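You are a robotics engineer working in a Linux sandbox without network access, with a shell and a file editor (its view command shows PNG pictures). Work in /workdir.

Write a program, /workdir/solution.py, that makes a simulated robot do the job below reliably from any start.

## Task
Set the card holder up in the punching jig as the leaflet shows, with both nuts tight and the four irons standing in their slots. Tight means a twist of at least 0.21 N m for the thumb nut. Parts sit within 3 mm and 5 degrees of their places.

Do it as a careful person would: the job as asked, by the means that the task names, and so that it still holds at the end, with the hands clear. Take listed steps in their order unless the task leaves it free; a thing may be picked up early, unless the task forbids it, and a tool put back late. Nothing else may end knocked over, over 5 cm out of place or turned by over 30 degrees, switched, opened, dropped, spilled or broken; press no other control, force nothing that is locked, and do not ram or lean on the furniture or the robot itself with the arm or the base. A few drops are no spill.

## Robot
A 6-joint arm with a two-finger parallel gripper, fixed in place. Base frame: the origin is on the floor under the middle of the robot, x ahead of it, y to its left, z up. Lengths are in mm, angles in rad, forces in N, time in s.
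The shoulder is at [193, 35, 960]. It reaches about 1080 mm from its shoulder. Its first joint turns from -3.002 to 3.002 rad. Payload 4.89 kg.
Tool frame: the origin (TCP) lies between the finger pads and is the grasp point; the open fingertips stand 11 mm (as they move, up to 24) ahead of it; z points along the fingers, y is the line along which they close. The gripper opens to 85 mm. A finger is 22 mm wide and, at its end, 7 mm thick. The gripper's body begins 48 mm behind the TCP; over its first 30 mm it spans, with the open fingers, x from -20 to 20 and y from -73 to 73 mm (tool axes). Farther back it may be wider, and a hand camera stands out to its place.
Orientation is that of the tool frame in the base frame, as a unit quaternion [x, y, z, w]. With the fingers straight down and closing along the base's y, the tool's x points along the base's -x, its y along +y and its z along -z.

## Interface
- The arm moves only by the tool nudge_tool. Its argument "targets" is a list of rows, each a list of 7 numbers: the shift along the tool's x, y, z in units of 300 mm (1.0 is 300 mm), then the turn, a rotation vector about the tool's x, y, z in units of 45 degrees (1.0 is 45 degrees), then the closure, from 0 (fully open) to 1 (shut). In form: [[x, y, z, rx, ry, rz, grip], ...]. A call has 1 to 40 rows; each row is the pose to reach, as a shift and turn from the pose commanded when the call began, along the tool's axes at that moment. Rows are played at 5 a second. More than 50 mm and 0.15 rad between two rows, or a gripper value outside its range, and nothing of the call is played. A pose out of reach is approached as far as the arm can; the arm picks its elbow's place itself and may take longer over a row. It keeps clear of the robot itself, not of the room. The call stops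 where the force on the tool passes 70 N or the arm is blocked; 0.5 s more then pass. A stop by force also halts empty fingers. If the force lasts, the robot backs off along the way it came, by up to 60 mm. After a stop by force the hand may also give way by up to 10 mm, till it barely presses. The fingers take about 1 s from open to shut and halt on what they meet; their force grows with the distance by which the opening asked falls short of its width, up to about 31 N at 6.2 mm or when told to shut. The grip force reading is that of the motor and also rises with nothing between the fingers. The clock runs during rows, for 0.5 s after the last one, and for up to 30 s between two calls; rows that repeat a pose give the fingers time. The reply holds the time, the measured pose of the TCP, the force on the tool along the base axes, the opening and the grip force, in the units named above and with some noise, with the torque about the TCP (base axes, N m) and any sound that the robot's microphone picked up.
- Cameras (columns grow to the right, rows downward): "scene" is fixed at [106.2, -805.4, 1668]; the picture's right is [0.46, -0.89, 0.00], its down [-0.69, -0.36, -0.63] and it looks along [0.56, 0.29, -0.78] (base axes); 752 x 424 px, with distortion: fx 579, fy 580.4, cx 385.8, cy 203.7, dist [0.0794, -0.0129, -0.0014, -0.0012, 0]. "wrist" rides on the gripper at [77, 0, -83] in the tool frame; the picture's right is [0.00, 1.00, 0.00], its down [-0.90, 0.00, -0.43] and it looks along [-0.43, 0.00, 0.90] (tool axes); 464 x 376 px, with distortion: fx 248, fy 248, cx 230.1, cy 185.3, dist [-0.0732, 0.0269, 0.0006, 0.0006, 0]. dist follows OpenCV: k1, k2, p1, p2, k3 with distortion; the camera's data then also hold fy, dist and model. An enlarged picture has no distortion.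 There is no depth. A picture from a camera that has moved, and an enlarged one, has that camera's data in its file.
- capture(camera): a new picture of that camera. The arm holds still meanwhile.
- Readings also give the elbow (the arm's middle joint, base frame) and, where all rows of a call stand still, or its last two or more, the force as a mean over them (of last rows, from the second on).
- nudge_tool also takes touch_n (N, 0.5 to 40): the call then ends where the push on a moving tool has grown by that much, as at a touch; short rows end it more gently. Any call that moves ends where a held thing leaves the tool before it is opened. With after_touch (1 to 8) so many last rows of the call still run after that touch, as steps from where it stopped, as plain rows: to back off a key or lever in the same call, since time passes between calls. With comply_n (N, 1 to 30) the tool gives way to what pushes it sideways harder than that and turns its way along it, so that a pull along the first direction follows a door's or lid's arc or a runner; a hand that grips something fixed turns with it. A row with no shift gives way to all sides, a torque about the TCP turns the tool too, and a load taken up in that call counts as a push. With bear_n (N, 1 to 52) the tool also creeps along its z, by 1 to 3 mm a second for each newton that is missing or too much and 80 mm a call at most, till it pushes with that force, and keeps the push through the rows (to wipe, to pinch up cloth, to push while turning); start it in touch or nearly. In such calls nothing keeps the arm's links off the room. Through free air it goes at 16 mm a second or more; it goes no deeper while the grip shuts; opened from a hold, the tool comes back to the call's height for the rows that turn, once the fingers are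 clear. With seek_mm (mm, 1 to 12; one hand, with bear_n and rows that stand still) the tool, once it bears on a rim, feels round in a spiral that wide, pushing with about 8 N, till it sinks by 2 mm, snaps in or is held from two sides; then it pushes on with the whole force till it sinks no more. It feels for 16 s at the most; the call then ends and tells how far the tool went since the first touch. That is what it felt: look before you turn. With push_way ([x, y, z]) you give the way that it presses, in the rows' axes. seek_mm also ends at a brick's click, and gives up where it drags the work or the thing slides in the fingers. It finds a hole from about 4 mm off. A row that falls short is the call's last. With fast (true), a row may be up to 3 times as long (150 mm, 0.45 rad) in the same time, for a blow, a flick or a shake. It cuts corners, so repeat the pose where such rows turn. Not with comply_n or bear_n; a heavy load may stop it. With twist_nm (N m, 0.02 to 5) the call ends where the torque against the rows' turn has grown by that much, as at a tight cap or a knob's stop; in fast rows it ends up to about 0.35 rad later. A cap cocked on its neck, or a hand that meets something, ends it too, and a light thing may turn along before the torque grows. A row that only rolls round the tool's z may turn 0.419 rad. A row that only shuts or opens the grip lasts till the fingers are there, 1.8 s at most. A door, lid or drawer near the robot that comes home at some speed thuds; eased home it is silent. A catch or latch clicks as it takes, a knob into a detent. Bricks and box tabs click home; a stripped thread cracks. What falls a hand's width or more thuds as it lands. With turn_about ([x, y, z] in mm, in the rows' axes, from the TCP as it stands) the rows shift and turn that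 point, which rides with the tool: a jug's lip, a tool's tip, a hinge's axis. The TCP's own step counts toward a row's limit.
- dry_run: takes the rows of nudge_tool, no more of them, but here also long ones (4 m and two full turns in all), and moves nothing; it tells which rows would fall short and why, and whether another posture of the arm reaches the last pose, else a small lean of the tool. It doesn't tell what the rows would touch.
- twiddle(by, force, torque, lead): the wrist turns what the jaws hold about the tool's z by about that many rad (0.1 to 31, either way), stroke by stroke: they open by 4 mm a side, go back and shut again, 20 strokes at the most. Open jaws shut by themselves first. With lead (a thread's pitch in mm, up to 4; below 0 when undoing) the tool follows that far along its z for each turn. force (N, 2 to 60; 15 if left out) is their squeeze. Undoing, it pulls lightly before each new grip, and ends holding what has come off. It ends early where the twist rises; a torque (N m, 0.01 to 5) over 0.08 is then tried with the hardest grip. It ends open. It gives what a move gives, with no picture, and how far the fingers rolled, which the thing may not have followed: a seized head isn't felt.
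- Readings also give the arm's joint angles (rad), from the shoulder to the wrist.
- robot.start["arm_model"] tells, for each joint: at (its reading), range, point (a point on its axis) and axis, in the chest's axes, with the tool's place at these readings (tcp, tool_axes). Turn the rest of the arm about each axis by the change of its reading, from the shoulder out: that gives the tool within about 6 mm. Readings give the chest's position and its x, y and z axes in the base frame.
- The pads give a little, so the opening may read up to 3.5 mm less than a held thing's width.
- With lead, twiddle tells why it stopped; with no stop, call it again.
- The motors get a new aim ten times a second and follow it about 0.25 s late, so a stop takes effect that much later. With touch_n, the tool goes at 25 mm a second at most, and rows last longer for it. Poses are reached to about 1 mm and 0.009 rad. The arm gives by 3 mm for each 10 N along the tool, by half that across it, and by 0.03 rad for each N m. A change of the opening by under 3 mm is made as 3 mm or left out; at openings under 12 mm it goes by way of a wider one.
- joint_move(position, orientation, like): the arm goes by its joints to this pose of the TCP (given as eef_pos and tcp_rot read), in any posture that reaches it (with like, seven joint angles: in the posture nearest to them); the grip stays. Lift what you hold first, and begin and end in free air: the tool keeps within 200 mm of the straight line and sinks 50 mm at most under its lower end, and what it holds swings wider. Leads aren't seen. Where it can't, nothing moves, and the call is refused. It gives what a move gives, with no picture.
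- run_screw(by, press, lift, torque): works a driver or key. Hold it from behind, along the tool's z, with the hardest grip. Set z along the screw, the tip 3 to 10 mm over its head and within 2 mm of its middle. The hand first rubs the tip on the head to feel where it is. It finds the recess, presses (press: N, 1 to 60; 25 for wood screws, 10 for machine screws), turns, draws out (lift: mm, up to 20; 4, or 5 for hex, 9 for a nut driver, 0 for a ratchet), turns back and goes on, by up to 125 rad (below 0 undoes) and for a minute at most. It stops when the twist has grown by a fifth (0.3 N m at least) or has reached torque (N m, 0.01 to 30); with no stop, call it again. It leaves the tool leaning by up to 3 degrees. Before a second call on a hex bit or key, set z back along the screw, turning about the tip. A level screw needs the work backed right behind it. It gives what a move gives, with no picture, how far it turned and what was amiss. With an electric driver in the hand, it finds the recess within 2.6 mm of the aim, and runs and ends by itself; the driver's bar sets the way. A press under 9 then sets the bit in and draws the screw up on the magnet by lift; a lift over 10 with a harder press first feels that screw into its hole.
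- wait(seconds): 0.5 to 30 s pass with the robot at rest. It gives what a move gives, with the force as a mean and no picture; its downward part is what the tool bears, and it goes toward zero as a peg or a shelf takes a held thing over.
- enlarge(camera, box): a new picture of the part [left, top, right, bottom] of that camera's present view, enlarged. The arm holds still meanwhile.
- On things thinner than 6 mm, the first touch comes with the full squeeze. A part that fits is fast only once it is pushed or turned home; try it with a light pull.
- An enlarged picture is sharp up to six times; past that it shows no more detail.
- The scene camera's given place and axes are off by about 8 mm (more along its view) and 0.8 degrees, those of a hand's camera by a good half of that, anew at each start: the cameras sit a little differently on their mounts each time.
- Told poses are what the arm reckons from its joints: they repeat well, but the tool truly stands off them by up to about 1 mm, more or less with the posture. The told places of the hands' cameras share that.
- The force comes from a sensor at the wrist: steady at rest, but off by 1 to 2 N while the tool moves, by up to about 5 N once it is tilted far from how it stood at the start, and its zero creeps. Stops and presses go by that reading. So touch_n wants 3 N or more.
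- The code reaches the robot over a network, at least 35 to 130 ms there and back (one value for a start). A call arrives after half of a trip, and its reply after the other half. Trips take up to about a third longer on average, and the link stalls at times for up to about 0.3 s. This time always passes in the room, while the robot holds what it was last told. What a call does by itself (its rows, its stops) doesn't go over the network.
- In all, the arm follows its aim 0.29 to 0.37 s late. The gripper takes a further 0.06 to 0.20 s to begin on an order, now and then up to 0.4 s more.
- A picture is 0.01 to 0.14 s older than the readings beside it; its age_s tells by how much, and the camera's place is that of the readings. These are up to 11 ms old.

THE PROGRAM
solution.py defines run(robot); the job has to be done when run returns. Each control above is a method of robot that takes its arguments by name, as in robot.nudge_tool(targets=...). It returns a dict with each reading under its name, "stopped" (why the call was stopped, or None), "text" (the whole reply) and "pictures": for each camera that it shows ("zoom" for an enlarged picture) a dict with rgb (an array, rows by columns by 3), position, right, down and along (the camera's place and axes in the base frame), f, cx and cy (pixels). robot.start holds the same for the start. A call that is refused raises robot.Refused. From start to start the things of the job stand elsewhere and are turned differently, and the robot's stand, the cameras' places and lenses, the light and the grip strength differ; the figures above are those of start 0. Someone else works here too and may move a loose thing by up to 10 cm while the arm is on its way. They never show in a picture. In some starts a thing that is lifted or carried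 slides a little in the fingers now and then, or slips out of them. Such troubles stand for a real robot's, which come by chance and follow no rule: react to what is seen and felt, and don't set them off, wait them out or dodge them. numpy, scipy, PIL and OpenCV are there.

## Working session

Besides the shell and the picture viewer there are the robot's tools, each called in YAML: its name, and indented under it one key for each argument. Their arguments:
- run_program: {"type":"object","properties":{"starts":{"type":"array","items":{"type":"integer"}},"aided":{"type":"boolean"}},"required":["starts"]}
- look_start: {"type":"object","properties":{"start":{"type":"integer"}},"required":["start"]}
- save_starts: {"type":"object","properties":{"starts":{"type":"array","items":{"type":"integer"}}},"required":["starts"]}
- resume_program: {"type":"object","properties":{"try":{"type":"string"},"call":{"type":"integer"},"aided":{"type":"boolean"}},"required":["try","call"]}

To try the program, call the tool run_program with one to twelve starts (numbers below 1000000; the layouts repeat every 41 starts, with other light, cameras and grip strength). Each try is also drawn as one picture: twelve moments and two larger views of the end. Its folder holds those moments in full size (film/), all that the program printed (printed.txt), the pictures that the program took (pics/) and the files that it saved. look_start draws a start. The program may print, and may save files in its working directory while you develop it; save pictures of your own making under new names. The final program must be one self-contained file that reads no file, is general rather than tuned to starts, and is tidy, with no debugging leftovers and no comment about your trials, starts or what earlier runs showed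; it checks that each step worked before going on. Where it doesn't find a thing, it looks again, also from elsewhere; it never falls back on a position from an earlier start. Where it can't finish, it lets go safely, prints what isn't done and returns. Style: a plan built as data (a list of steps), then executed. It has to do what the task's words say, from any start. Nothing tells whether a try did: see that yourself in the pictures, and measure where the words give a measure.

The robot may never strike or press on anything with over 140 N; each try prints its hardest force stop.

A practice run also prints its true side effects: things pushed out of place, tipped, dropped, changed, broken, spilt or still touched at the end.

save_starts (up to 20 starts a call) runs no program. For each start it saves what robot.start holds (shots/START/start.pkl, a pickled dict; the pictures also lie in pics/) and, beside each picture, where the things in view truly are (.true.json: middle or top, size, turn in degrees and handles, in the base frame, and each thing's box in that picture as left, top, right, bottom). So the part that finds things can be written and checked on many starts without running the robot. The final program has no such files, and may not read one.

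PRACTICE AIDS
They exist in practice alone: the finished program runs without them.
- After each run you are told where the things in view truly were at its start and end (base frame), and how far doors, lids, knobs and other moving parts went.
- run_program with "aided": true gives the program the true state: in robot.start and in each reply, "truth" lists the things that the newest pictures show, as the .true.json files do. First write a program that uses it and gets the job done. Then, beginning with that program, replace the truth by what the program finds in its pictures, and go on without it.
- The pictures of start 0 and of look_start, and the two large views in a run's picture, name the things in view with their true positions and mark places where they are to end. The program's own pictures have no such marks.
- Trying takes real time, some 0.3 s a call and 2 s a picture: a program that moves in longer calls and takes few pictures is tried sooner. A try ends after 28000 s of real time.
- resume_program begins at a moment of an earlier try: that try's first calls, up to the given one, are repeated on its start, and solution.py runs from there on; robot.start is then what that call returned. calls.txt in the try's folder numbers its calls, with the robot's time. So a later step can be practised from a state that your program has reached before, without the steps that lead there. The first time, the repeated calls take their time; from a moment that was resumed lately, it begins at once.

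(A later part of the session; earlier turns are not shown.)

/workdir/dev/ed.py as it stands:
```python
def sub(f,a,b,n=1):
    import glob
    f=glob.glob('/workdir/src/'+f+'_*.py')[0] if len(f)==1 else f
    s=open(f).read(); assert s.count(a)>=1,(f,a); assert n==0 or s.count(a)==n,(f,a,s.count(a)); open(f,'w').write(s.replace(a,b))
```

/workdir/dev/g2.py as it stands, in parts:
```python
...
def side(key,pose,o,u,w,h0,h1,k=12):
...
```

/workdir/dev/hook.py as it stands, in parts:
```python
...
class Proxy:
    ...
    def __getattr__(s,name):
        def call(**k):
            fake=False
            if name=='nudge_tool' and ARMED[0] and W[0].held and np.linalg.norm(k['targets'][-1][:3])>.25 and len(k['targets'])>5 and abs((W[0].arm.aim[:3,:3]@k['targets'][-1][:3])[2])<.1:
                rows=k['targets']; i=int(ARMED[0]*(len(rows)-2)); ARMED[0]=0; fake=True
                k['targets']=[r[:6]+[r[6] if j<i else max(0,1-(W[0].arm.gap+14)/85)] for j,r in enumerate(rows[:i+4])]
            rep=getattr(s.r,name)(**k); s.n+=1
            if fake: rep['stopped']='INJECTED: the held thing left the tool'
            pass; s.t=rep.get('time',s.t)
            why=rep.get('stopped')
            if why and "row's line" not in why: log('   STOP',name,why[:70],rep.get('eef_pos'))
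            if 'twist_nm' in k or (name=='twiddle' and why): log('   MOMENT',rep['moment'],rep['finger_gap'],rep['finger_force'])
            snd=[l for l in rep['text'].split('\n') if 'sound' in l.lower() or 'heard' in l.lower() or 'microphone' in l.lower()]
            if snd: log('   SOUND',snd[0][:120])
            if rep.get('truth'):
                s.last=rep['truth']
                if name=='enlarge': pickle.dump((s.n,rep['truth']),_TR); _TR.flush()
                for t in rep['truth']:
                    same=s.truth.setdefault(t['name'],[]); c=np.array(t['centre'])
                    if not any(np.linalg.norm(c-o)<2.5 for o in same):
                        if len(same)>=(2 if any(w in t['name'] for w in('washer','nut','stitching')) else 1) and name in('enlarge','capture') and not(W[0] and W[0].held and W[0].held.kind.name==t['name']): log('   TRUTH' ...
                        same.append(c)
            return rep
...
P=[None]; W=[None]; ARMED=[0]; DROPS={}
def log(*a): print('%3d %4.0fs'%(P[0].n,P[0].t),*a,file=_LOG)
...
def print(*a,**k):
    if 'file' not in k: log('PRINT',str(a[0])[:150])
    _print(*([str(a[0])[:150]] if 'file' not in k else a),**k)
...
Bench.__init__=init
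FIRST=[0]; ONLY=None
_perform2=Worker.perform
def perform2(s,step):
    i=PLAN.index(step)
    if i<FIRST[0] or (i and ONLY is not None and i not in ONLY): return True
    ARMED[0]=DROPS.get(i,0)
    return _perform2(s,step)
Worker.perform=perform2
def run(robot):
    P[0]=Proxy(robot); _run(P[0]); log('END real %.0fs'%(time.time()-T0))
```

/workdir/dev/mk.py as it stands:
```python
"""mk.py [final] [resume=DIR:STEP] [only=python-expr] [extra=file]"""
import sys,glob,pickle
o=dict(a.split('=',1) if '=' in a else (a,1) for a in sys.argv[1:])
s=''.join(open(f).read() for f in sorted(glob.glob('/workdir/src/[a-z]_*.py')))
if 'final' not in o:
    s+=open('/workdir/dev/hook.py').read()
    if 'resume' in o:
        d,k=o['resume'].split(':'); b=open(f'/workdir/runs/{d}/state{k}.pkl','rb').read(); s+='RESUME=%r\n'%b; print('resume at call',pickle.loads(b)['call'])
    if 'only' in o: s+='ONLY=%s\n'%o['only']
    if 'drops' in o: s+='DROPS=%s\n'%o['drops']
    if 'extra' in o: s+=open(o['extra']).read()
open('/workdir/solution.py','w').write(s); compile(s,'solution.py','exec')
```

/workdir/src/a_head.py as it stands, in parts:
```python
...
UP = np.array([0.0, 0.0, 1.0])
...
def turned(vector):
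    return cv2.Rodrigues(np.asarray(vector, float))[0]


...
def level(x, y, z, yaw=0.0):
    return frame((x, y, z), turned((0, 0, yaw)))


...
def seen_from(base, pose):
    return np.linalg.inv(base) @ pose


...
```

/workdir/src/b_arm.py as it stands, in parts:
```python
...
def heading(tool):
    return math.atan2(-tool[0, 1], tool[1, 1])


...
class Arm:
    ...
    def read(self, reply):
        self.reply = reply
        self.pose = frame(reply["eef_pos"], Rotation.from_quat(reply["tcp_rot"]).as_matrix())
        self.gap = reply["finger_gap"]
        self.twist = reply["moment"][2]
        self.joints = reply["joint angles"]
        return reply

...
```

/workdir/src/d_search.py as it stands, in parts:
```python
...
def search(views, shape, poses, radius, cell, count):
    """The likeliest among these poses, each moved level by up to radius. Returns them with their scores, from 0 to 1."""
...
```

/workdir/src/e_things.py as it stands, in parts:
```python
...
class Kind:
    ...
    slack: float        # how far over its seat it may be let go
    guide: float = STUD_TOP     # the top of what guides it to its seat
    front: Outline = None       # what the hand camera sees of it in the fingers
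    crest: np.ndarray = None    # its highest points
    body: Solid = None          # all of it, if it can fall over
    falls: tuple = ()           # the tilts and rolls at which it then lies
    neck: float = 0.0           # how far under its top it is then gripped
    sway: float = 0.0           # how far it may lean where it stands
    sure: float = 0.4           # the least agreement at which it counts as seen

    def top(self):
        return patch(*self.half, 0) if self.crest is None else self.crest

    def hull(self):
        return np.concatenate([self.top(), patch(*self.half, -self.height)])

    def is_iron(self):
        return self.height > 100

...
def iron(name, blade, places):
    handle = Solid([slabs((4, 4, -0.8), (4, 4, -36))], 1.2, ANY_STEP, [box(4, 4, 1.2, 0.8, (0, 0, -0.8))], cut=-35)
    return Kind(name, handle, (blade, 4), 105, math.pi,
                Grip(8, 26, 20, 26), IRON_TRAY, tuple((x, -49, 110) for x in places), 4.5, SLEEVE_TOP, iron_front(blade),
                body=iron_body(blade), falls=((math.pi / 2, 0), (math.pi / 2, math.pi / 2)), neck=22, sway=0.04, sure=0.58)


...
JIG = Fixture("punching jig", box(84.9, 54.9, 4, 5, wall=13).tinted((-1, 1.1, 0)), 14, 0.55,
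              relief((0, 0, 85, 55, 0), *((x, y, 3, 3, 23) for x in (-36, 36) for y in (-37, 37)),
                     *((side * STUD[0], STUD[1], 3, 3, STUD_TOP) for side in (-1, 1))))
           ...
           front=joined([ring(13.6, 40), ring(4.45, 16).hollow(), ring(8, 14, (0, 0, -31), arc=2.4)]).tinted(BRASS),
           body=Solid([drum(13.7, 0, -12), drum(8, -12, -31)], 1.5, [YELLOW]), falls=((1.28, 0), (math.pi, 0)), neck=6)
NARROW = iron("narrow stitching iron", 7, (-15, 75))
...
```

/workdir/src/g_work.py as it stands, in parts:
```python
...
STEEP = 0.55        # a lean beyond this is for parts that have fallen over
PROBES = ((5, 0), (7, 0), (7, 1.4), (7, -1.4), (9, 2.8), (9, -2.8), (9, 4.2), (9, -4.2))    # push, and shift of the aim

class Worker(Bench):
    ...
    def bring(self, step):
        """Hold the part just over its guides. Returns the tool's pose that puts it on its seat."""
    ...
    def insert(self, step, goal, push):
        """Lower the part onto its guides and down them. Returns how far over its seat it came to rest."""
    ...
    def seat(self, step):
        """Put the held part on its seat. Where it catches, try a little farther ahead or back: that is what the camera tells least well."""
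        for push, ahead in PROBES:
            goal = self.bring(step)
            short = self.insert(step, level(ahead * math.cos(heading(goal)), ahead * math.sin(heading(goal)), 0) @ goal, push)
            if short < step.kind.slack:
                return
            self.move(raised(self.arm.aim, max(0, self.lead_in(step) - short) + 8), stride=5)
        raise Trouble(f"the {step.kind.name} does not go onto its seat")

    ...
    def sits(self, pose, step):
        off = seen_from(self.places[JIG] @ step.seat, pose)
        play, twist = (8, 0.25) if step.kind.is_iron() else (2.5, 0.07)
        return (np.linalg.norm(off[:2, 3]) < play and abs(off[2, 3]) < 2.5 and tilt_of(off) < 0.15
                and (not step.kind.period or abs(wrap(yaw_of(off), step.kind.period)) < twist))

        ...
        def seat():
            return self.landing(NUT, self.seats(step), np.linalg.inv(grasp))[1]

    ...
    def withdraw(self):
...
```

```bash
cd /workdir; cat > dev/sum.py <<'E'
"""sum.py RUN : only the unusual lines of each log"""
import sys,glob,re
for f in sorted(glob.glob(f'/workdir/runs/{sys.argv[1]}_start*/log.txt')):
    print('==',f.split('/')[-2]); step=''; 
    for l in open(f):
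        l=l.rstrip(); m=re.search(r'STEP (\d+)',l)
        if m: step=m.group(1); continue
        odd=any(w in l for w in('PRINT','NOT FOUND','study','leads','glance','SLID','put down','SOUND','left the tool','END'))
        m=re.search(r'insert short (\S+)',l); odd|=bool(m and float(m.group(1))>3.2)
        m=re.search(r'(found|placed) \[.*?\] (\S+)',l); odd|=bool(m and float(m.group(2))<.62)
        m=re.search(r'steady\[.*?\](\S+) slid\[.*?\](\S+)',l); odd|=bool(m and max(float(m.group(1)),float(m.group(2)))<.55)
        m=re.search(r'unease (\S+)',l); odd|=bool(m and float(m.group(1))>7)
        if odd: print(step,l[:165])
E
python3 dev/sum.py 028
```

```text
== 028_start1
3 106  166s  placed [-0.3 1.0 0.1 y-0.2 t0.0] 0.56 T[-0.2  0.1  0.3] y-0 t0
4 109  171s  glance iron tray 0.60 [-3.8 -1.6 0.0 y-0.4 t0.0]
4 121  189s  glance punching jig 0.32 [0.2 0.2 0.0 y-0.1 t0.0]
5 141  218s  glance iron tray 0.57 [-4.4 -1.8 0.0 y-0.5 t0.0]
6 165  254s  glance iron tray 0.68 [-4.8 -2.1 0.0 y-0.5 t0.0]
7 191  294s  glance iron tray 0.66 [-4.2 -1.2 0.0 y-0.4 t0.0]
9 258  533s  glance iron tray 0.80 [-4.0 -0.9 0.0 y-0.4 t0.0]
16 452  975s END real 1086s
== 028_start11
16 412  984s END real 1132s
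== 028_start12
4 106  170s  glance iron tray 0.73 [-3.3 0.4 0.0 y-0.2 t0.0]
4 126  201s  insert short 6.1 [0.  0.5] [0.7, 0.2, -1.2]
4 129  204s  glance punching jig 0.34 [0.0 -0.0 0.0 y-0.0 t0.0]
5 143  225s  glance iron tray 0.60 [-3.7 0.1 0.0 y-0.3 t0.0]
6 167  260s  glance iron tray 0.68 [-4.3 0.0 0.0 y-0.3 t0.0]
7 190  295s  glance iron tray 0.70 [-4.4 1.1 0.0 y-0.3 t0.0]
7 204  318s  glance punching jig 0.32 [0.1 -0.2 40.1 y0.2 t0.0]
9 250  551s  glance iron tray 0.77 [-4.4 1.1 0.0 y-0.3 t0.0]
9 262  572s  glance punching jig 0.56 [-0.9 1.5 40.1 y0.0 t0.0]
16 424  983s  held SLID steady[-1.5 0.6 0.0 y0.0 t0.1]0.64 slid[0.2 0.6 -2.0 y0.0 t0.7]0.67 gap 8.0 T[ 0.  -0.5  0.9] y0 t0
16 440 1010s END real 1256s
== 028_start13
4 112  174s  glance punching jig 0.34 [0.3 -0.3 0.0 y-0.1 t0.0]
9 241  502s  held SLID steady[-2.1 0.5 0.0 y0.0 t1.7]0.39 slid[-0.1 0.6 -2.8 y-0.0 t2.6]0.60 gap 26.8 T[-0.4  0.3 -1.2] y-15 t0
16 389  862s  held SLID steady[-1.4 1.0 -0.0 y0.0 t0.4]0.98 slid[0.1 1.0 -1.8 y-0.0 t0.2]0.98 gap 7.9 T[-1.2  0.4  1.3] y-0 t0
16 400  881s END real 997s
== 028_start14
1  47   79s    STOP nudge_tool stopped in row 4: the held thing left the tool; the commanded pose is  [746.4, -310.4, 826.4]
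1  47   79s PRINT lay the punching pad: the punching pad has left the fingers
1  55   89s  study [745.1 -311.2 774.9 y159.9 t0.0] -> OK [745.1 -310.9 775.6 y159.1 t0.2] 0.71 T[ 0.9 -0.  -1.6] y-0 t0
4 123  203s  glance punching jig 0.27 [0.3 1.4 0.0 y0.3 t0.0]
6 175  286s  insert short 14.2 [ 0.1 -0.7] [0.4, -0.7, 0.3]
6 187  302s  insert short 13.8 [-0.1 -0.8] [-1.0, -1.3, -0.2]
9 281  594s PRINT start the right thumb nut: the thumb nut does not sit in its place
9 289  607s  study [698.1 -280.0 827.2 y-109.8 t1.2] -> OK [698.6 -278.9 826.9 y-101.0 t2.1] 0.67 T[ 1.   0.4 -0.9] y-9 t0
15 402  950s    STOP nudge_tool stopped in row 5: the held thing left the tool; the commanded pose is  [631.2, -618.6, 891.4]
15 402  950s PRINT stand the left wide stitching iron: the arm stopped: stopped in row 5: the held thing left the tool; the commanded pose is now the measured one
15 410  960s  study [630.8 -618.4 860.8 y-92.7 t0.0] -> OK [633.2 -617.9 861.1 y-93.3 t1.2] 0.97 T[ 0.9 -0.5 -1.2] y-1 t1
15 423  984s  held SLID steady[-1.9 -0.9 -0.1 y0.0 t0.5]0.98 slid[0.1 -0.9 -4.6 y0.0 t0.5]0.98 gap 8.0 T[-0.8  0.1  0.7] y-1 t0
16 446 1024s  held SLID steady[-2.3 -0.2 -0.0 y-0.0 t0.4]0.81 slid[0.1 -0.3 -2.3 y0.0 t0.7]0.81 gap 8.0 T[-0.5  0.5  1.1] y0 t0
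16 464 1056s END real 1141s
== 028_start18
4 123  198s  glance punching jig 0.34 [0.4 0.0 0.0 y-0.0 t0.0]
13 340  813s  held SLID steady[-1.6 0.2 0.0 y-0.0 t0.6]1.00 slid[-0.0 0.3 -1.7 y-0.0 t0.2]1.00 gap 8.2 T[-0.3 -0.3  1.4] y-0 t0
16 432  966s END real 1039s
== 028_start4
5 138  224s  glance punching jig 0.60 [0.4 -1.4 40.1 y-0.0 t0.0]
16 420  964s END real 1060s
== 028_start5
16 450 1010s END real 1109s
```

```bash
cd /workdir && sed -n '/STEP 4 /,/STEP 7 /p;/STEP 9 /,/STEP 10 /p' runs/028_start14/log.txt | cut -c1-150; echo; sed -n '/STEP 4 /,/STEP 7 /p' runs/028_start4/log.txt | cut -c1-150; echo;  sed -n '/STEP 9 /,/STEP 10 /p' runs/028_start12/log.txt | cut -c1-150; grep -h "nut rise\|MOMENT" runs/028_start13/log.txt
```

```text
109  181s STEP 4 lay the clear guide plate (real 153s)
114  188s  found [716.9 -520.6 786.7 y-91.8 t0.0] 0.91 T[ 0.1  0.6 -3.6] y-0 t0
123  203s  glance punching jig 0.27 [0.3 1.4 0.0 y0.3 t0.0]
124  203s  held  steady[1.1 0.8 -0.4 y0.2 t0.7]0.94 slid[1.2 0.6 -0.2 y0.2 t0.4]0.79 gap 19.6 T[ 1.  -0.1 -2.6] y0 t0
127  211s  insert short 0.0 [-0.1  0.1] [-0.2, 0.0, 0.5]
130  215s  placed [-0.2 -0.6 0.3 y0.1 t0.0] 0.73 T[ 1.9  0.2 -3.9] y0 t1
130  215s STEP 5 lay the left fibre washer (real 182s)
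135  222s  found [643.3 -473.4 767.4 y-91.9 t0.0] 1.00 T[ 0.7  0.4 -0.4] y-0 t0
145  237s  held  steady[1.3 -0.8 -0.1 y-0.0 t0.1]0.72 slid[0.0 -1.0 1.4 y-0.0 t0.4]0.61 gap 18.0 T[1.8 0.7 0. ] y-30 t0
152  251s  insert short 0.4 [-0.  -0.3] [-0.4, 0.2, 0.5]
155  254s  placed [-0.2 0.1 -0.4 y0.0 t0.0] 0.72 T[ 2.   1.2 -1.4] y-31 t1
155  254s STEP 6 lay the right fibre washer (real 223s)
155  254s  grasp unease 4.4 lean 0.12 wrist 0.2
160  261s  found [641.7 -523.7 767.3 y-91.9 t0.0] 1.00 T[ 0.3  0.7 -0.3] y-0 t0
170  277s  held  steady[1.1 -0.5 -0.1 y0.0 t0.2]0.73 slid[0.0 -0.3 0.9 y0.0 t0.5]0.68 gap 18.0 T[ 2.2  1.1 -0.1] y-30 t0
175  286s  insert short 14.2 [ 0.1 -0.7] [0.4, -0.7, 0.3]
180  290s  held  steady[0.3 0.2 -0.1 y0.0 t0.2]0.75 slid[0.1 0.2 0.1 y0.0 t0.7]0.75 gap 18.0 T[1.3 1.4 0.4] y-30 t0
187  302s  insert short 13.8 [-0.1 -0.8] [-1.0, -1.3, -0.2]
192  306s  held  steady[0.3 0.1 -0.1 y0.0 t0.1]0.82 slid[0.0 0.1 0.1 y0.0 t0.5]0.75 gap 18.0 T[1.9 1.4 0.7] y-29 t1
195  315s  insert short -0.4 [ 0.2 -0. ] [0.1, -0.7, 0.3]
198  318s  placed [0.6 -0.2 -0.5 y0.0 t0.0] 0.78 T[ 1.  -0.3 -1.4] y-30 t1
198  318s STEP 7 start the left thumb nut (real 314s)
251  551s STEP 9 start the right thumb nut (real 626s)
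251  551s  grasp unease 6.1 lean 0.36 wrist 0.7
256  558s  found [715.2 -699.9 787.6 y-91.9 t0.0] 0.82 T[ 0.8 -1.1 -1.6] y-0 t0
267  577s  held  steady[2.2 -0.7 -0.2 y0.0 t1.2]0.66 slid[0.1 -0.3 1.0 y0.0 t1.9]0.43 gap 28.0 T[ 2.1  1.2 -1. ] y-0 t0
275  591s  insert short -0.5 [-0.7  0.5] [0.3, -0.1, 0.6]
281  594s PRINT start the right thumb nut: the thumb nut does not sit in its place
289  607s  study [698.1 -280.0 827.2 y-109.8 t1.2] -> OK [698.6 -278.9 826.9 y-101.0 t2.1] 0.67 T[ 1.   0.4 -0.9] y-9 t0
289  607s STEP 10 screw down the right thumb nut (real 668s)

 97  160s STEP 4 lay the clear guide plate (real 135s)
102  166s  found [614.7 -592.4 785.9 y-91.2 t0.0] 0.92 T[-0.7 -0.6 -2.8] y0 t0
112  181s  held  steady[0.3 0.6 -0.1 y-0.2 t0.4]0.87 slid[0.3 0.5 -0.0 y-0.2 t0.1]0.87 gap 19.6 T[-0.7 -1.2 -2.8] y-0 t0
122  199s  insert short -0.1 [0.5 0.2] [-0.4, 0.2, 0.1]
125  202s  placed [0.1 -0.0 0.3 y-0.1 t0.0] 0.88 T[ 0.5 -1.  -2. ] y-1 t0
125  202s STEP 5 lay the left fibre washer (real 171s)
130  211s  found [541.0 -546.9 766.7 y-91.4 t0.0] 1.00 T[-1.   0.9  0.3] y0 t0
138  224s  glance punching jig 0.60 [0.4 -1.4 40.1 y-0.0 t0.0]
139  224s  held  steady[0.7 0.5 -0.1 y-0.0 t0.2]0.79 slid[0.1 0.5 0.5 y-0.0 t0.6]0.79 gap 18.1 T[0.2 1.1 0.6] y-29 t0
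150  243s  insert short 0.8 [ 0.1 -0.2] [-0.5, 0.2, 1.2]
153  246s  placed [0.2 0.2 -0.1 y-0.0 t0.0] 0.78 T[-0.6  1.3 -0.5] y-30 t0
153  246s STEP 6 lay the right fibre washer (real 216s)
153  246s  grasp unease 4.2 lean 0.12 wrist 0.5
158  253s  found [539.2 -597.1 766.5 y-91.4 t0.0] 1.00 T[-0.2  1.1  0.5] y0 t0
167  266s  held  steady[0.8 0.4 -0.1 y-0.0 t0.2]0.78 slid[0.1 0.4 0.6 y-0.0 t0.7]0.71 gap 18.1 T[0.2 1.  0.5] y0 t0
170  274s  insert short 0.7 [ 0.4 -0.4] [-0.4, -0.1, 1.4]
173  277s  placed [-0.3 -0.2 -0.3 y0.0 t0.0] 0.78 T[-0.4 -0.1 -0.5] y1 t0
173  277s STEP 7 start the left thumb nut (real 251s)

247  546s STEP 9 start the right thumb nut (real 733s)
250  551s  glance iron tray 0.77 [-4.4 1.1 0.0 y-0.3 t0.0]
252  554s  found [591.9 616.9 786.6 y-4.0 t0.0] 0.72 T[-0.9  0.1 -0.6] y-0 t0
262  572s  glance punching jig 0.56 [-0.9 1.5 40.1 y0.0 t0.0]
263  572s  held  steady[-0.3 -0.6 -0.1 y-0.0 t2.2]0.62 slid[-0.2 -0.6 -0.2 y-0.0 t2.1]0.60 gap 26.9 T[-1.1  0.5 -0.9] y-15 t1
269  582s  insert short -0.7 [-0.6 -0.2] [0.8, 0.0, 1.6]
272  585s  placed [-1.3 -0.2 0.4 y-0.0 t0.0] 0.81 T[-1.2 -0.1 -1.1] y-15 t0
272  585s STEP 10 screw down the right thumb nut (real 766s)
199  297s  nut rise 7.6 0.96 0.96 0.96
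207  363s  nut rise 4.5 0.88 0.92 0.92
215  429s  nut rise 1.4 0.77 0.79 0.93
222  476s    MOMENT [0.11, -0.04, 0.01] 41.6 0.0
227  481s  nut rise -0.0 0.89 0.89 0.07
251  512s  nut rise 7.7 0.89 0.89 0.89
259  578s  nut rise 4.4 0.92 0.92 0.92
267  643s  nut rise 1.6 0.96 0.96 0.96
272  677s    MOMENT [0.09, -0.04, 0.0] 41.6 0.0
276  683s  nut rise 0.6 0.93 0.93 0.90
280  686s  nut rise -0.0 0.87 0.87 0.16
284  699s    MOMENT [0.16, -0.13, 0.02] 27.3 31.9
290  705s  nut rise 0.7 0.93 0.93 0.13
296  718s    MOMENT [0.18, -0.01, -0.06] 27.3 31.8
```

```bash
cd /workdir && cp -r src tmp/src_v2 && python3 - <<'E'
exec(open('dev/ed.py').read())
sub('e','''    sure: float = 0.4  ''','''    play: tuple = (2.5, 0.07)   # how far it may seem shifted and turned from its seat
    sure: float = 0.4  ''')
sub('e','sway=0.04, sure=0.58)','sway=0.04, play=(8, 0.25), sure=0.58)')
sub('e','(math.pi, 0)), neck=6)','(math.pi, 0)), neck=6, play=(4, 0))')
sub('g','''        off = seen_from(self.places[JIG] @ step.seat, pose)
        play, twist = (8, 0.25) if step.kind.is_iron() else (2.5, 0.07)
        return (np.linalg.norm(off[:2, 3]) < play and''','''        off, (shift, twist) = seen_from(self.places[JIG] @ step.seat, pose), step.kind.play
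        return (np.linalg.norm(off[:2, 3]) < shift and''')
sub('g','''PROBES = ((5, 0), (7, 0), (7, 1.4), (7, -1.4), (9, 2.8), (9, -2.8), (9, 4.2), (9, -4.2))    # push, and shift of the aim''',
'''# Attempts to seat a part: the push, and how far the aim is shifted ahead of the camera and aside.
PROBES = ((5, 0, 0), (7, 0, 0), (7, 1.3, 0), (7, -1.3, 0), (7, 0, 1.1), (7, 0, -1.1), (9, 2.7, 0), (9, -2.7, 0), (9, 4.1, 0), (9, -4.1, 0))''')
sub('g','''        """Put the held part on its seat. Where it catches, try a little farther ahead or back: that is what the camera tells least well."""
        for push, ahead in PROBES:
            goal = self.bring(step)
            short = self.insert(step, level(ahead * math.cos(heading(goal)), ahead * math.sin(heading(goal)), 0) @ goal, push)''','''        """Put the held part on its seat. Where it catches, try again a little to one side."""
        for push, ahead, aside in PROBES:
            goal = self.bring(step)
            short = self.insert(step, level(*turned(heading(goal) * UP) @ (ahead, aside, 0)) @ goal, push)''')
h='dev/hook.py'
s=open(h).read(); a=s.index("            if name=='nudge_tool' and ARMED[0]"); b=s.index("            rep=getattr(s.r,name)")
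s=s[:a]+'''            if name=='nudge_tool' and ARMED[0] and W[0].held and np.abs(k['targets'][-1][:3]).max()>.003:
                rows=k['targets']; ARMED[0]-=len(rows)
                if ARMED[0]<=0:
                    i=max(0,ARMED[0]+len(rows)-1); ARMED[0]=0; fake=True; rows=(rows+rows[-1:]*5)[:min(40,i+5)]
                    k['targets']=[r[:6]+[r[6] if j<i else max(0,1-(W[0].arm.gap+14)/85)] for j,r in enumerate(rows)]
'''+s[b:]
s=s.replace('''    ARMED[0]=DROPS.get(i,0)
    return _perform2(s,step)''','''    ARMED[0]=DROPS.get(i,0)
    if isinstance(ARMED[0],tuple): ARMED[0]=int(np.random.default_rng([i,SEED,int(abs(s.lens_tool[0,3]*10)),int(abs(P[0].start['pictures']['wrist']['f']*100))]).integers(*ARMED[0])); log('DROP at row',ARMED[0])
    ok=_perform2(s,step)
    if not ok and DROPS and i>4:
        log('PRINT FAILED STEP'); s.withdraw(); s.loose=[p for p in s.loose if p.lost_near is None]; return True
    return ok''').replace('FIRST=[0];','FIRST=[0]; SEED=0;')
open(h,'w').write(s)
sub('dev/mk.py',"    if 'extra'","    if 'seed' in o: s+='SEED=%s\\n'%o['seed']\n    if 'extra'")
E
sed -i "s/'left the tool','END'/'left the tool','END','DROP'/" dev/sum.py
awk 'NR>=52 && NR<=60' runs/028_start4/calls.txt | cut -c1-140
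python3 dev/mk.py only='[1,2,3,4]' drops='{k:(3,42) for k in (1,2,3,4)}'
```

```text
52 84.5 s nudge_tool
53 86.0 s nudge_tool
54 87.5 s nudge_tool
55 94.1 s nudge_tool
56 95.6 s nudge_tool
57 97.1 s nudge_tool
58 97.2 s enlarge
59 100.5 s nudge_tool
60 101.7 s nudge_tool
```

run_program:
  starts: [0,2,3,6,7,9]
  aided: true

```text
start 0: the program ran to its end; ended at 358 s after 223 calls; force stops 0; side effects: none; picture: runs/029_start0/film.png
truly, at the start (base frame, mm): punching jig middle [775.0, -340.0, 775.0], turned -5.0 degrees; punching pad middle [693.0, 76.0, 760.0], turned -98.0 degrees; tan back panel middle [671.0, -47.0, 764.0], turned -102.0 degrees; brown pocket panel middle [649.0, -170.0, 764.0], turned -97.0 degrees; clear guide plate middle [650.0, -535.0, 779.0], turned -87.0 degrees; fibre washer middle [573.0, -493.0, 765.0], turned -87.0 degrees; fibre washer middle [576.0, -543.0, 765.0], turned -87.0 degrees; narrow stitching iron middle [578.0, -683.0, 807.0], turned -87.0 degrees; narrow stitching iron middle [574.0, -593.0, 807.0], turned -87.0 degrees; wide stitching iron middle [580.0, -728.0, 807.0], turned -87.0 degrees; wide stitching iron middle [576.0, -638.0, 807.0], turned -87.0 degrees; thumb nut middle [661.0, -654.0, 770.0], turned -87.0 degrees; thumb nut middle [664.0, -714.0, 770.0], turned -87.0 degrees
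truly, at the end (base frame, mm): punching jig middle [775.0, -340.0, 775.0], turned -5.0 degrees; punching pad middle [775.0, -340.0, 769.0], turned 175.0 degrees; tan back panel middle [775.0, -340.0, 775.0], turned -5.0 degrees; brown pocket panel middle [773.0, -354.0, 777.0], turned -5.0 degrees; clear guide plate middle [775.0, -340.0, 798.0], turned -5.0 degrees; fibre washer middle [573.0, -493.0, 765.0], turned -87.0 degrees; fibre washer middle [576.0, -543.0, 765.0], turned -87.0 degrees; narrow stitching iron middle [578.0, -683.0, 807.0], turned -87.0 degrees; narrow stitching iron middle [574.0, -593.0, 807.0], turned -87.0 degrees; wide stitching iron middle [580.0, -728.0, 807.0], turned -87.0 degrees; wide stitching iron middle [576.0, -638.0, 807.0], turned -87.0 degrees; thumb nut middle [661.0, -654.0, 770.0], turned -87.0 degrees; thumb nut middle [664.0, -714.0, 770.0], turned -87.0 degrees; tape backing scrap middle [988.0, -451.0, 750.0], its own corners [[972.0, -449.0, 750.0], [973.0, -458.0, 750.0], [1002.0, -453.0, 750.0], [1000.0, -446.0, 750.0]], 100% lying open; pencil middle [1024.0, -438.0, 754.0], turned -176.0 degrees; leather card holder middle [1006.0, -232.0, 751.0], turned -69.0 degrees
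lay the punching pad: the arm stopped: INJECTED: the held thing left the tool
lay the tan back panel: the tan back panel has left the fingers
lay the brown pocket panel: the arm stopped: INJECTED: the held thing left the tool
lay the clear guide plate: the arm stopped: INJECTED: the held thing left the tool

start 2: the program ran to its end; ended at 387 s after 284 calls; force stops 0; side effects: none; picture: runs/029_start2/film.png
truly, at the start (base frame, mm): punching jig middle [630.0, -244.0, 775.0], turned -172.0 degrees; punching pad middle [606.0, 163.0, 760.0], turned -96.0 degrees; tan back panel middle [589.0, 39.0, 764.0], turned -100.0 degrees; brown pocket panel middle [572.0, -85.0, 764.0], turned -95.0 degrees; clear guide plate middle [610.0, -473.0, 779.0], turned -91.0 degrees; fibre washer middle [536.0, -426.0, 765.0], turned -91.0 degrees; fibre washer middle [535.0, -476.0, 765.0], turned -91.0 degrees; narrow stitching iron middle [529.0, -616.0, 807.0], turned -91.0 degrees; narrow stitching iron middle [530.0, -526.0, 807.0], turned -91.0 degrees; wide stitching iron middle [528.0, -661.0, 807.0], turned -91.0 degrees; wide stitching iron middle [529.0, -571.0, 807.0], turned -91.0 degrees; thumb nut middle [613.0, -593.0, 770.0], turned -91.0 degrees; thumb nut middle [612.0, -653.0, 770.0], turned -91.0 degrees; iron tray middle [579.0, -542.0, 765.0], turned -91.0 degrees; leather tray middle [589.0, 39.0, 756.0], turned -98.0 degrees
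truly, at the end (base frame, mm): punching jig middle [630.0, -244.0, 775.0], turned -173.0 degrees; punching pad middle [630.0, -244.0, 769.0], turned -172.0 degrees; tan back panel middle [630.0, -244.0, 775.0], turned 8.0 degrees; brown pocket panel middle [628.0, -230.0, 777.0], turned -173.0 degrees; clear guide plate middle [630.0, -244.0, 798.0], turned -172.0 degrees; fibre washer middle [536.0, -426.0, 765.0], turned -91.0 degrees; fibre washer middle [535.0, -476.0, 765.0], turned -91.0 degrees; narrow stitching iron middle [529.0, -616.0, 807.0], turned -91.0 degrees; narrow stitching iron middle [530.0, -526.0, 807.0], turned -91.0 degrees; wide stitching iron middle [528.0, -661.0, 807.0], turned -91.0 degrees; wide stitching iron middle [529.0, -571.0, 807.0], turned -91.0 degrees; thumb nut middle [613.0, -593.0, 770.0], turned -91.0 degrees; thumb nut middle [612.0, -653.0, 770.0], turned -91.0 degrees; leather tray middle [589.0, 39.0, 756.0], turned -98.0 degrees; tape backing scrap middle [938.0, -351.0, 750.0], its own corners [[922.0, -349.0, 750.0], [923.0, -358.0, 750.0], [952.0, -353.0, 750.0], [950.0, -346.0, 750.0]], 100% lying open; leather card holder middle [956.0, -132.0, 751.0], turned -69.0 degrees
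lay the punching pad: the punching pad has left the fingers
lay the tan back panel: the arm stopped: INJECTED: the held thing left the tool
lay the brown pocket panel: the arm stopped: INJECTED: the held thing left the tool
lay the brown pocket panel: the brown pocket panel is not in the fingers as it should be
lay the clear guide plate: the clear guide plate has left the fingers

start 3: the program ran to its end; ended at 276 s after 181 calls; force stops 0; side effects: none; picture: runs/029_start3/film.png
truly, at the start (base frame, mm): punching jig middle [681.0, -378.0, 775.0], turned 28.0 degrees; punching pad middle [641.0, 63.0, 760.0], turned -79.0 degrees; tan back panel middle [660.0, -61.0, 764.0], turned -83.0 degrees; brown pocket panel middle [680.0, -184.0, 764.0], turned -78.0 degrees; clear guide plate middle [664.0, -575.0, 779.0], turned -95.0 degrees; fibre washer middle [593.0, -524.0, 765.0], turned -95.0 degrees; fibre washer middle [589.0, -573.0, 765.0], turned -95.0 degrees; narrow stitching iron middle [574.0, -713.0, 807.0], turned -95.0 degrees; narrow stitching iron middle [581.0, -623.0, 807.0], turned -95.0 degrees; wide stitching iron middle [570.0, -757.0, 807.0], turned -95.0 degrees; wide stitching iron middle [577.0, -668.0, 807.0], turned -95.0 degrees; thumb nut middle [659.0, -695.0, 770.0], turned -95.0 degrees; thumb nut middle [654.0, -754.0, 770.0], turned -95.0 degrees
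truly, at the end (base frame, mm): punching jig middle [681.0, -378.0, 775.0], turned 28.0 degrees; punching pad middle [681.0, -379.0, 769.0], turned 28.0 degrees; tan back panel middle [681.0, -378.0, 775.0], turned 28.0 degrees; brown pocket panel middle [687.0, -391.0, 777.0], turned 28.0 degrees; clear guide plate middle [681.0, -378.0, 798.0], turned 27.0 degrees; fibre washer middle [593.0, -524.0, 765.0], turned -95.0 degrees; fibre washer middle [589.0, -573.0, 765.0], turned -95.0 degrees; narrow stitching iron middle [574.0, -713.0, 807.0], turned -95.0 degrees; narrow stitching iron middle [581.0, -623.0, 807.0], turned -95.0 degrees; wide stitching iron middle [570.0, -757.0, 807.0], turned -95.0 degrees; wide stitching iron middle [577.0, -668.0, 807.0], turned -95.0 degrees; thumb nut middle [659.0, -695.0, 770.0], turned -95.0 degrees; thumb nut middle [654.0, -754.0, 770.0], turned -95.0 degrees; iron tray middle [629.0, -642.0, 765.0], turned -95.0 degrees; leather tray middle [660.0, -61.0, 756.0], turned -81.0 degrees; tape backing scrap middle [988.0, -451.0, 750.0], its own corners [[971.0, -450.0, 750.0], [973.0, -458.0, 750.0], [1002.0, -453.0, 750.0], [1000.0, -446.0, 750.0]], 100% lying open
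lay the punching pad: the punching pad has left the fingers
lay the tan back panel: the arm stopped: INJECTED: the held thing left the tool
lay the brown pocket panel: the brown pocket panel has left the fingers
lay the clear guide plate: the arm stopped: INJECTED: the held thing left the tool

start 6: the program ran to its end; ended at 310 s after 204 calls; force stops 0; side effects: none; picture: runs/029_start6/film.png
truly, at the start (base frame, mm): punching jig middle [676.0, -224.0, 775.0], turned -99.0 degrees; punching pad middle [518.0, 205.0, 760.0], turned -87.0 degrees; tan back panel middle [520.0, 80.0, 764.0], turned -91.0 degrees; brown pocket panel middle [523.0, -45.0, 764.0], turned -86.0 degrees; clear guide plate middle [552.0, -411.0, 779.0], turned -89.0 degrees; fibre washer middle [476.0, -368.0, 765.0], turned -89.0 degrees; fibre washer middle [477.0, -418.0, 765.0], turned -89.0 degrees; narrow stitching iron middle [477.0, -558.0, 807.0], turned -89.0 degrees; narrow stitching iron middle [474.0, -468.0, 807.0], turned -89.0 degrees; wide stitching iron middle [478.0, -603.0, 807.0], turned -89.0 degrees; wide stitching iron middle [475.0, -513.0, 807.0], turned -89.0 degrees; thumb nut middle [560.0, -531.0, 770.0], turned -89.0 degrees; thumb nut middle [562.0, -591.0, 770.0], turned -89.0 degrees; iron tray middle [524.0, -482.0, 765.0], turned -89.0 degrees
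truly, at the end (base frame, mm): punching jig middle [676.0, -224.0, 775.0], turned -99.0 degrees; punching pad middle [677.0, -224.0, 769.0], turned 81.0 degrees; tan back panel middle [654.0, -97.0, 759.0], turned -93.0 degrees; brown pocket panel middle [661.0, -221.0, 775.0], turned -99.0 degrees; clear guide plate middle [676.0, -225.0, 796.0], turned -99.0 degrees; fibre washer middle [476.0, -368.0, 765.0], turned -89.0 degrees; fibre washer middle [477.0, -418.0, 765.0], turned -89.0 degrees; narrow stitching iron middle [477.0, -558.0, 807.0], turned -89.0 degrees; narrow stitching iron middle [474.0, -468.0, 807.0], turned -89.0 degrees; wide stitching iron middle [478.0, -603.0, 807.0], turned -89.0 degrees; wide stitching iron middle [475.0, -513.0, 807.0], turned -89.0 degrees; thumb nut middle [560.0, -531.0, 770.0], turned -89.0 degrees; thumb nut middle [562.0, -591.0, 770.0], turned -89.0 degrees; tape backing scrap middle [888.0, -301.0, 750.0], its own corners [[872.0, -299.0, 750.0], [873.0, -308.0, 750.0], [902.0, -303.0, 750.0], [900.0, -296.0, 750.0]], 100% lying open; pencil middle [924.0, -288.0, 754.0], turned -176.0 degrees; leather card holder middle [906.0, -82.0, 751.0], turned -69.0 degrees
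lay the punching pad: the arm stopped: INJECTED: the held thing left the tool
lay the tan back panel: the arm stopped: INJECTED: the held thing left the tool
lay the brown pocket panel: the arm stopped: INJECTED: the held thing left the tool
lay the brown pocket panel: the brown pocket panel does not sit in its place
lay the clear guide plate: the arm stopped: INJECTED: the held thing left the tool

start 7: the program ran to its end; ended at 303 s after 195 calls; force stops 0; side effects: none; picture: runs/029_start7/film.png
truly, at the start (base frame, mm): punching jig middle [670.0, -310.0, 775.0], turned -90.0 degrees; punching pad middle [571.0, 126.0, 760.0], turned -82.0 degrees; tan back panel middle [584.0, 2.0, 764.0], turned -86.0 degrees; brown pocket panel middle [597.0, -123.0, 764.0], turned -81.0 degrees; clear guide plate middle [611.0, -537.0, 779.0], turned -93.0 degrees; fibre washer middle [538.0, -488.0, 765.0], turned -93.0 degrees; fibre washer middle [535.0, -538.0, 765.0], turned -93.0 degrees; narrow stitching iron middle [523.0, -677.0, 807.0], turned -93.0 degrees; narrow stitching iron middle [528.0, -588.0, 807.0], turned -93.0 degrees; wide stitching iron middle [521.0, -722.0, 807.0], turned -93.0 degrees; wide stitching iron middle [526.0, -633.0, 807.0], turned -93.0 degrees; thumb nut middle [609.0, -657.0, 770.0], turned -93.0 degrees; thumb nut middle [605.0, -717.0, 770.0], turned -93.0 degrees
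truly, at the end (base frame, mm): punching jig middle [670.0, -310.0, 775.0], turned -90.0 degrees; punching pad middle [671.0, -310.0, 769.0], turned -90.0 degrees; tan back panel middle [670.0, -310.0, 775.0], turned -90.0 degrees; brown pocket panel middle [655.0, -310.0, 777.0], turned -90.0 degrees; clear guide plate middle [670.0, -310.0, 798.0], turned -90.0 degrees; fibre washer middle [538.0, -488.0, 765.0], turned -93.0 degrees; fibre washer middle [535.0, -538.0, 765.0], turned -93.0 degrees; narrow stitching iron middle [523.0, -677.0, 807.0], turned -93.0 degrees; narrow stitching iron middle [528.0, -588.0, 807.0], turned -93.0 degrees; wide stitching iron middle [521.0, -722.0, 807.0], turned -93.0 degrees; wide stitching iron middle [526.0, -633.0, 807.0], turned -93.0 degrees; thumb nut middle [609.0, -657.0, 770.0], turned -93.0 degrees; thumb nut middle [605.0, -717.0, 770.0], turned -93.0 degrees; tape backing scrap middle [938.0, -401.0, 750.0], its own corners [[921.0, -400.0, 750.0], [923.0, -408.0, 750.0], [952.0, -403.0, 750.0], [950.0, -396.0, 750.0]], 100% lying open; leather card holder middle [956.0, -183.0, 751.0], turned -69.0 degrees; pencil middle [974.0, -388.0, 754.0], turned -176.0 degrees
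lay the punching pad: the arm stopped: INJECTED: the held thing left the tool
lay the tan back panel: the tan back panel has left the fingers
lay the brown pocket panel: the arm stopped: INJECTED: the held thing left the tool
lay the clear guide plate: the arm stopped: INJECTED: the held thing left the tool

start 9: the program ran to its end; ended at 275 s after 178 calls; force stops 0; side effects: none; picture: runs/029_start9/film.png
truly, at the start (base frame, mm): punching jig middle [770.0, -310.0, 775.0], turned -90.0 degrees; punching pad middle [711.0, 136.0, 760.0], turned -80.0 degrees; tan back panel middle [728.0, 12.0, 764.0], turned -84.0 degrees; brown pocket panel middle [745.0, -112.0, 764.0], turned -79.0 degrees; clear guide plate middle [706.0, -491.0, 779.0], turned -89.0 degrees; fibre washer middle [630.0, -447.0, 765.0], turned -89.0 degrees; fibre washer middle [631.0, -497.0, 765.0], turned -89.0 degrees; narrow stitching iron middle [628.0, -637.0, 807.0], turned -89.0 degrees; narrow stitching iron middle [627.0, -547.0, 807.0], turned -89.0 degrees; wide stitching iron middle [629.0, -682.0, 807.0], turned -89.0 degrees; wide stitching iron middle [628.0, -592.0, 807.0], turned -89.0 degrees; thumb nut middle [712.0, -611.0, 770.0], turned -89.0 degrees; thumb nut middle [713.0, -671.0, 770.0], turned -89.0 degrees; iron tray middle [677.0, -562.0, 765.0], turned -89.0 degrees
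truly, at the end (base frame, mm): punching jig middle [770.0, -310.0, 775.0], turned -90.0 degrees; punching pad middle [770.0, -310.0, 769.0], turned -90.0 degrees; tan back panel middle [770.0, -310.0, 775.0], turned -90.0 degrees; brown pocket panel middle [756.0, -310.0, 777.0], turned -91.0 degrees; clear guide plate middle [770.0, -310.0, 798.0], turned -90.0 degrees; fibre washer middle [630.0, -447.0, 765.0], turned -89.0 degrees; fibre washer middle [631.0, -497.0, 765.0], turned -89.0 degrees; narrow stitching iron middle [628.0, -637.0, 807.0], turned -89.0 degrees; narrow stitching iron middle [627.0, -547.0, 807.0], turned -89.0 degrees; wide stitching iron middle [629.0, -682.0, 807.0], turned -89.0 degrees; wide stitching iron middle [628.0, -592.0, 807.0], turned -89.0 degrees; thumb nut middle [712.0, -611.0, 770.0], turned -89.0 degrees; thumb nut middle [713.0, -671.0, 770.0], turned -89.0 degrees; tape backing scrap middle [1038.0, -401.0, 750.0], its own corners [[1022.0, -399.0, 750.0], [1023.0, -408.0, 750.0], [1052.0, -403.0, 750.0], [1050.0, -396.0, 750.0]], 100% lying open; leather card holder middle [1056.0, -182.0, 751.0], turned -69.0 degrees; leather tray middle [728.0, 12.0, 756.0], turned -82.0 degrees
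lay the punching pad: the arm stopped: INJECTED: the held thing left the tool
lay the tan back panel: the arm stopped: INJECTED: the held thing left the tool
lay the brown pocket panel: the brown pocket panel has left the fingers
lay the clear guide plate: the clear guide plate has left the fingers
```

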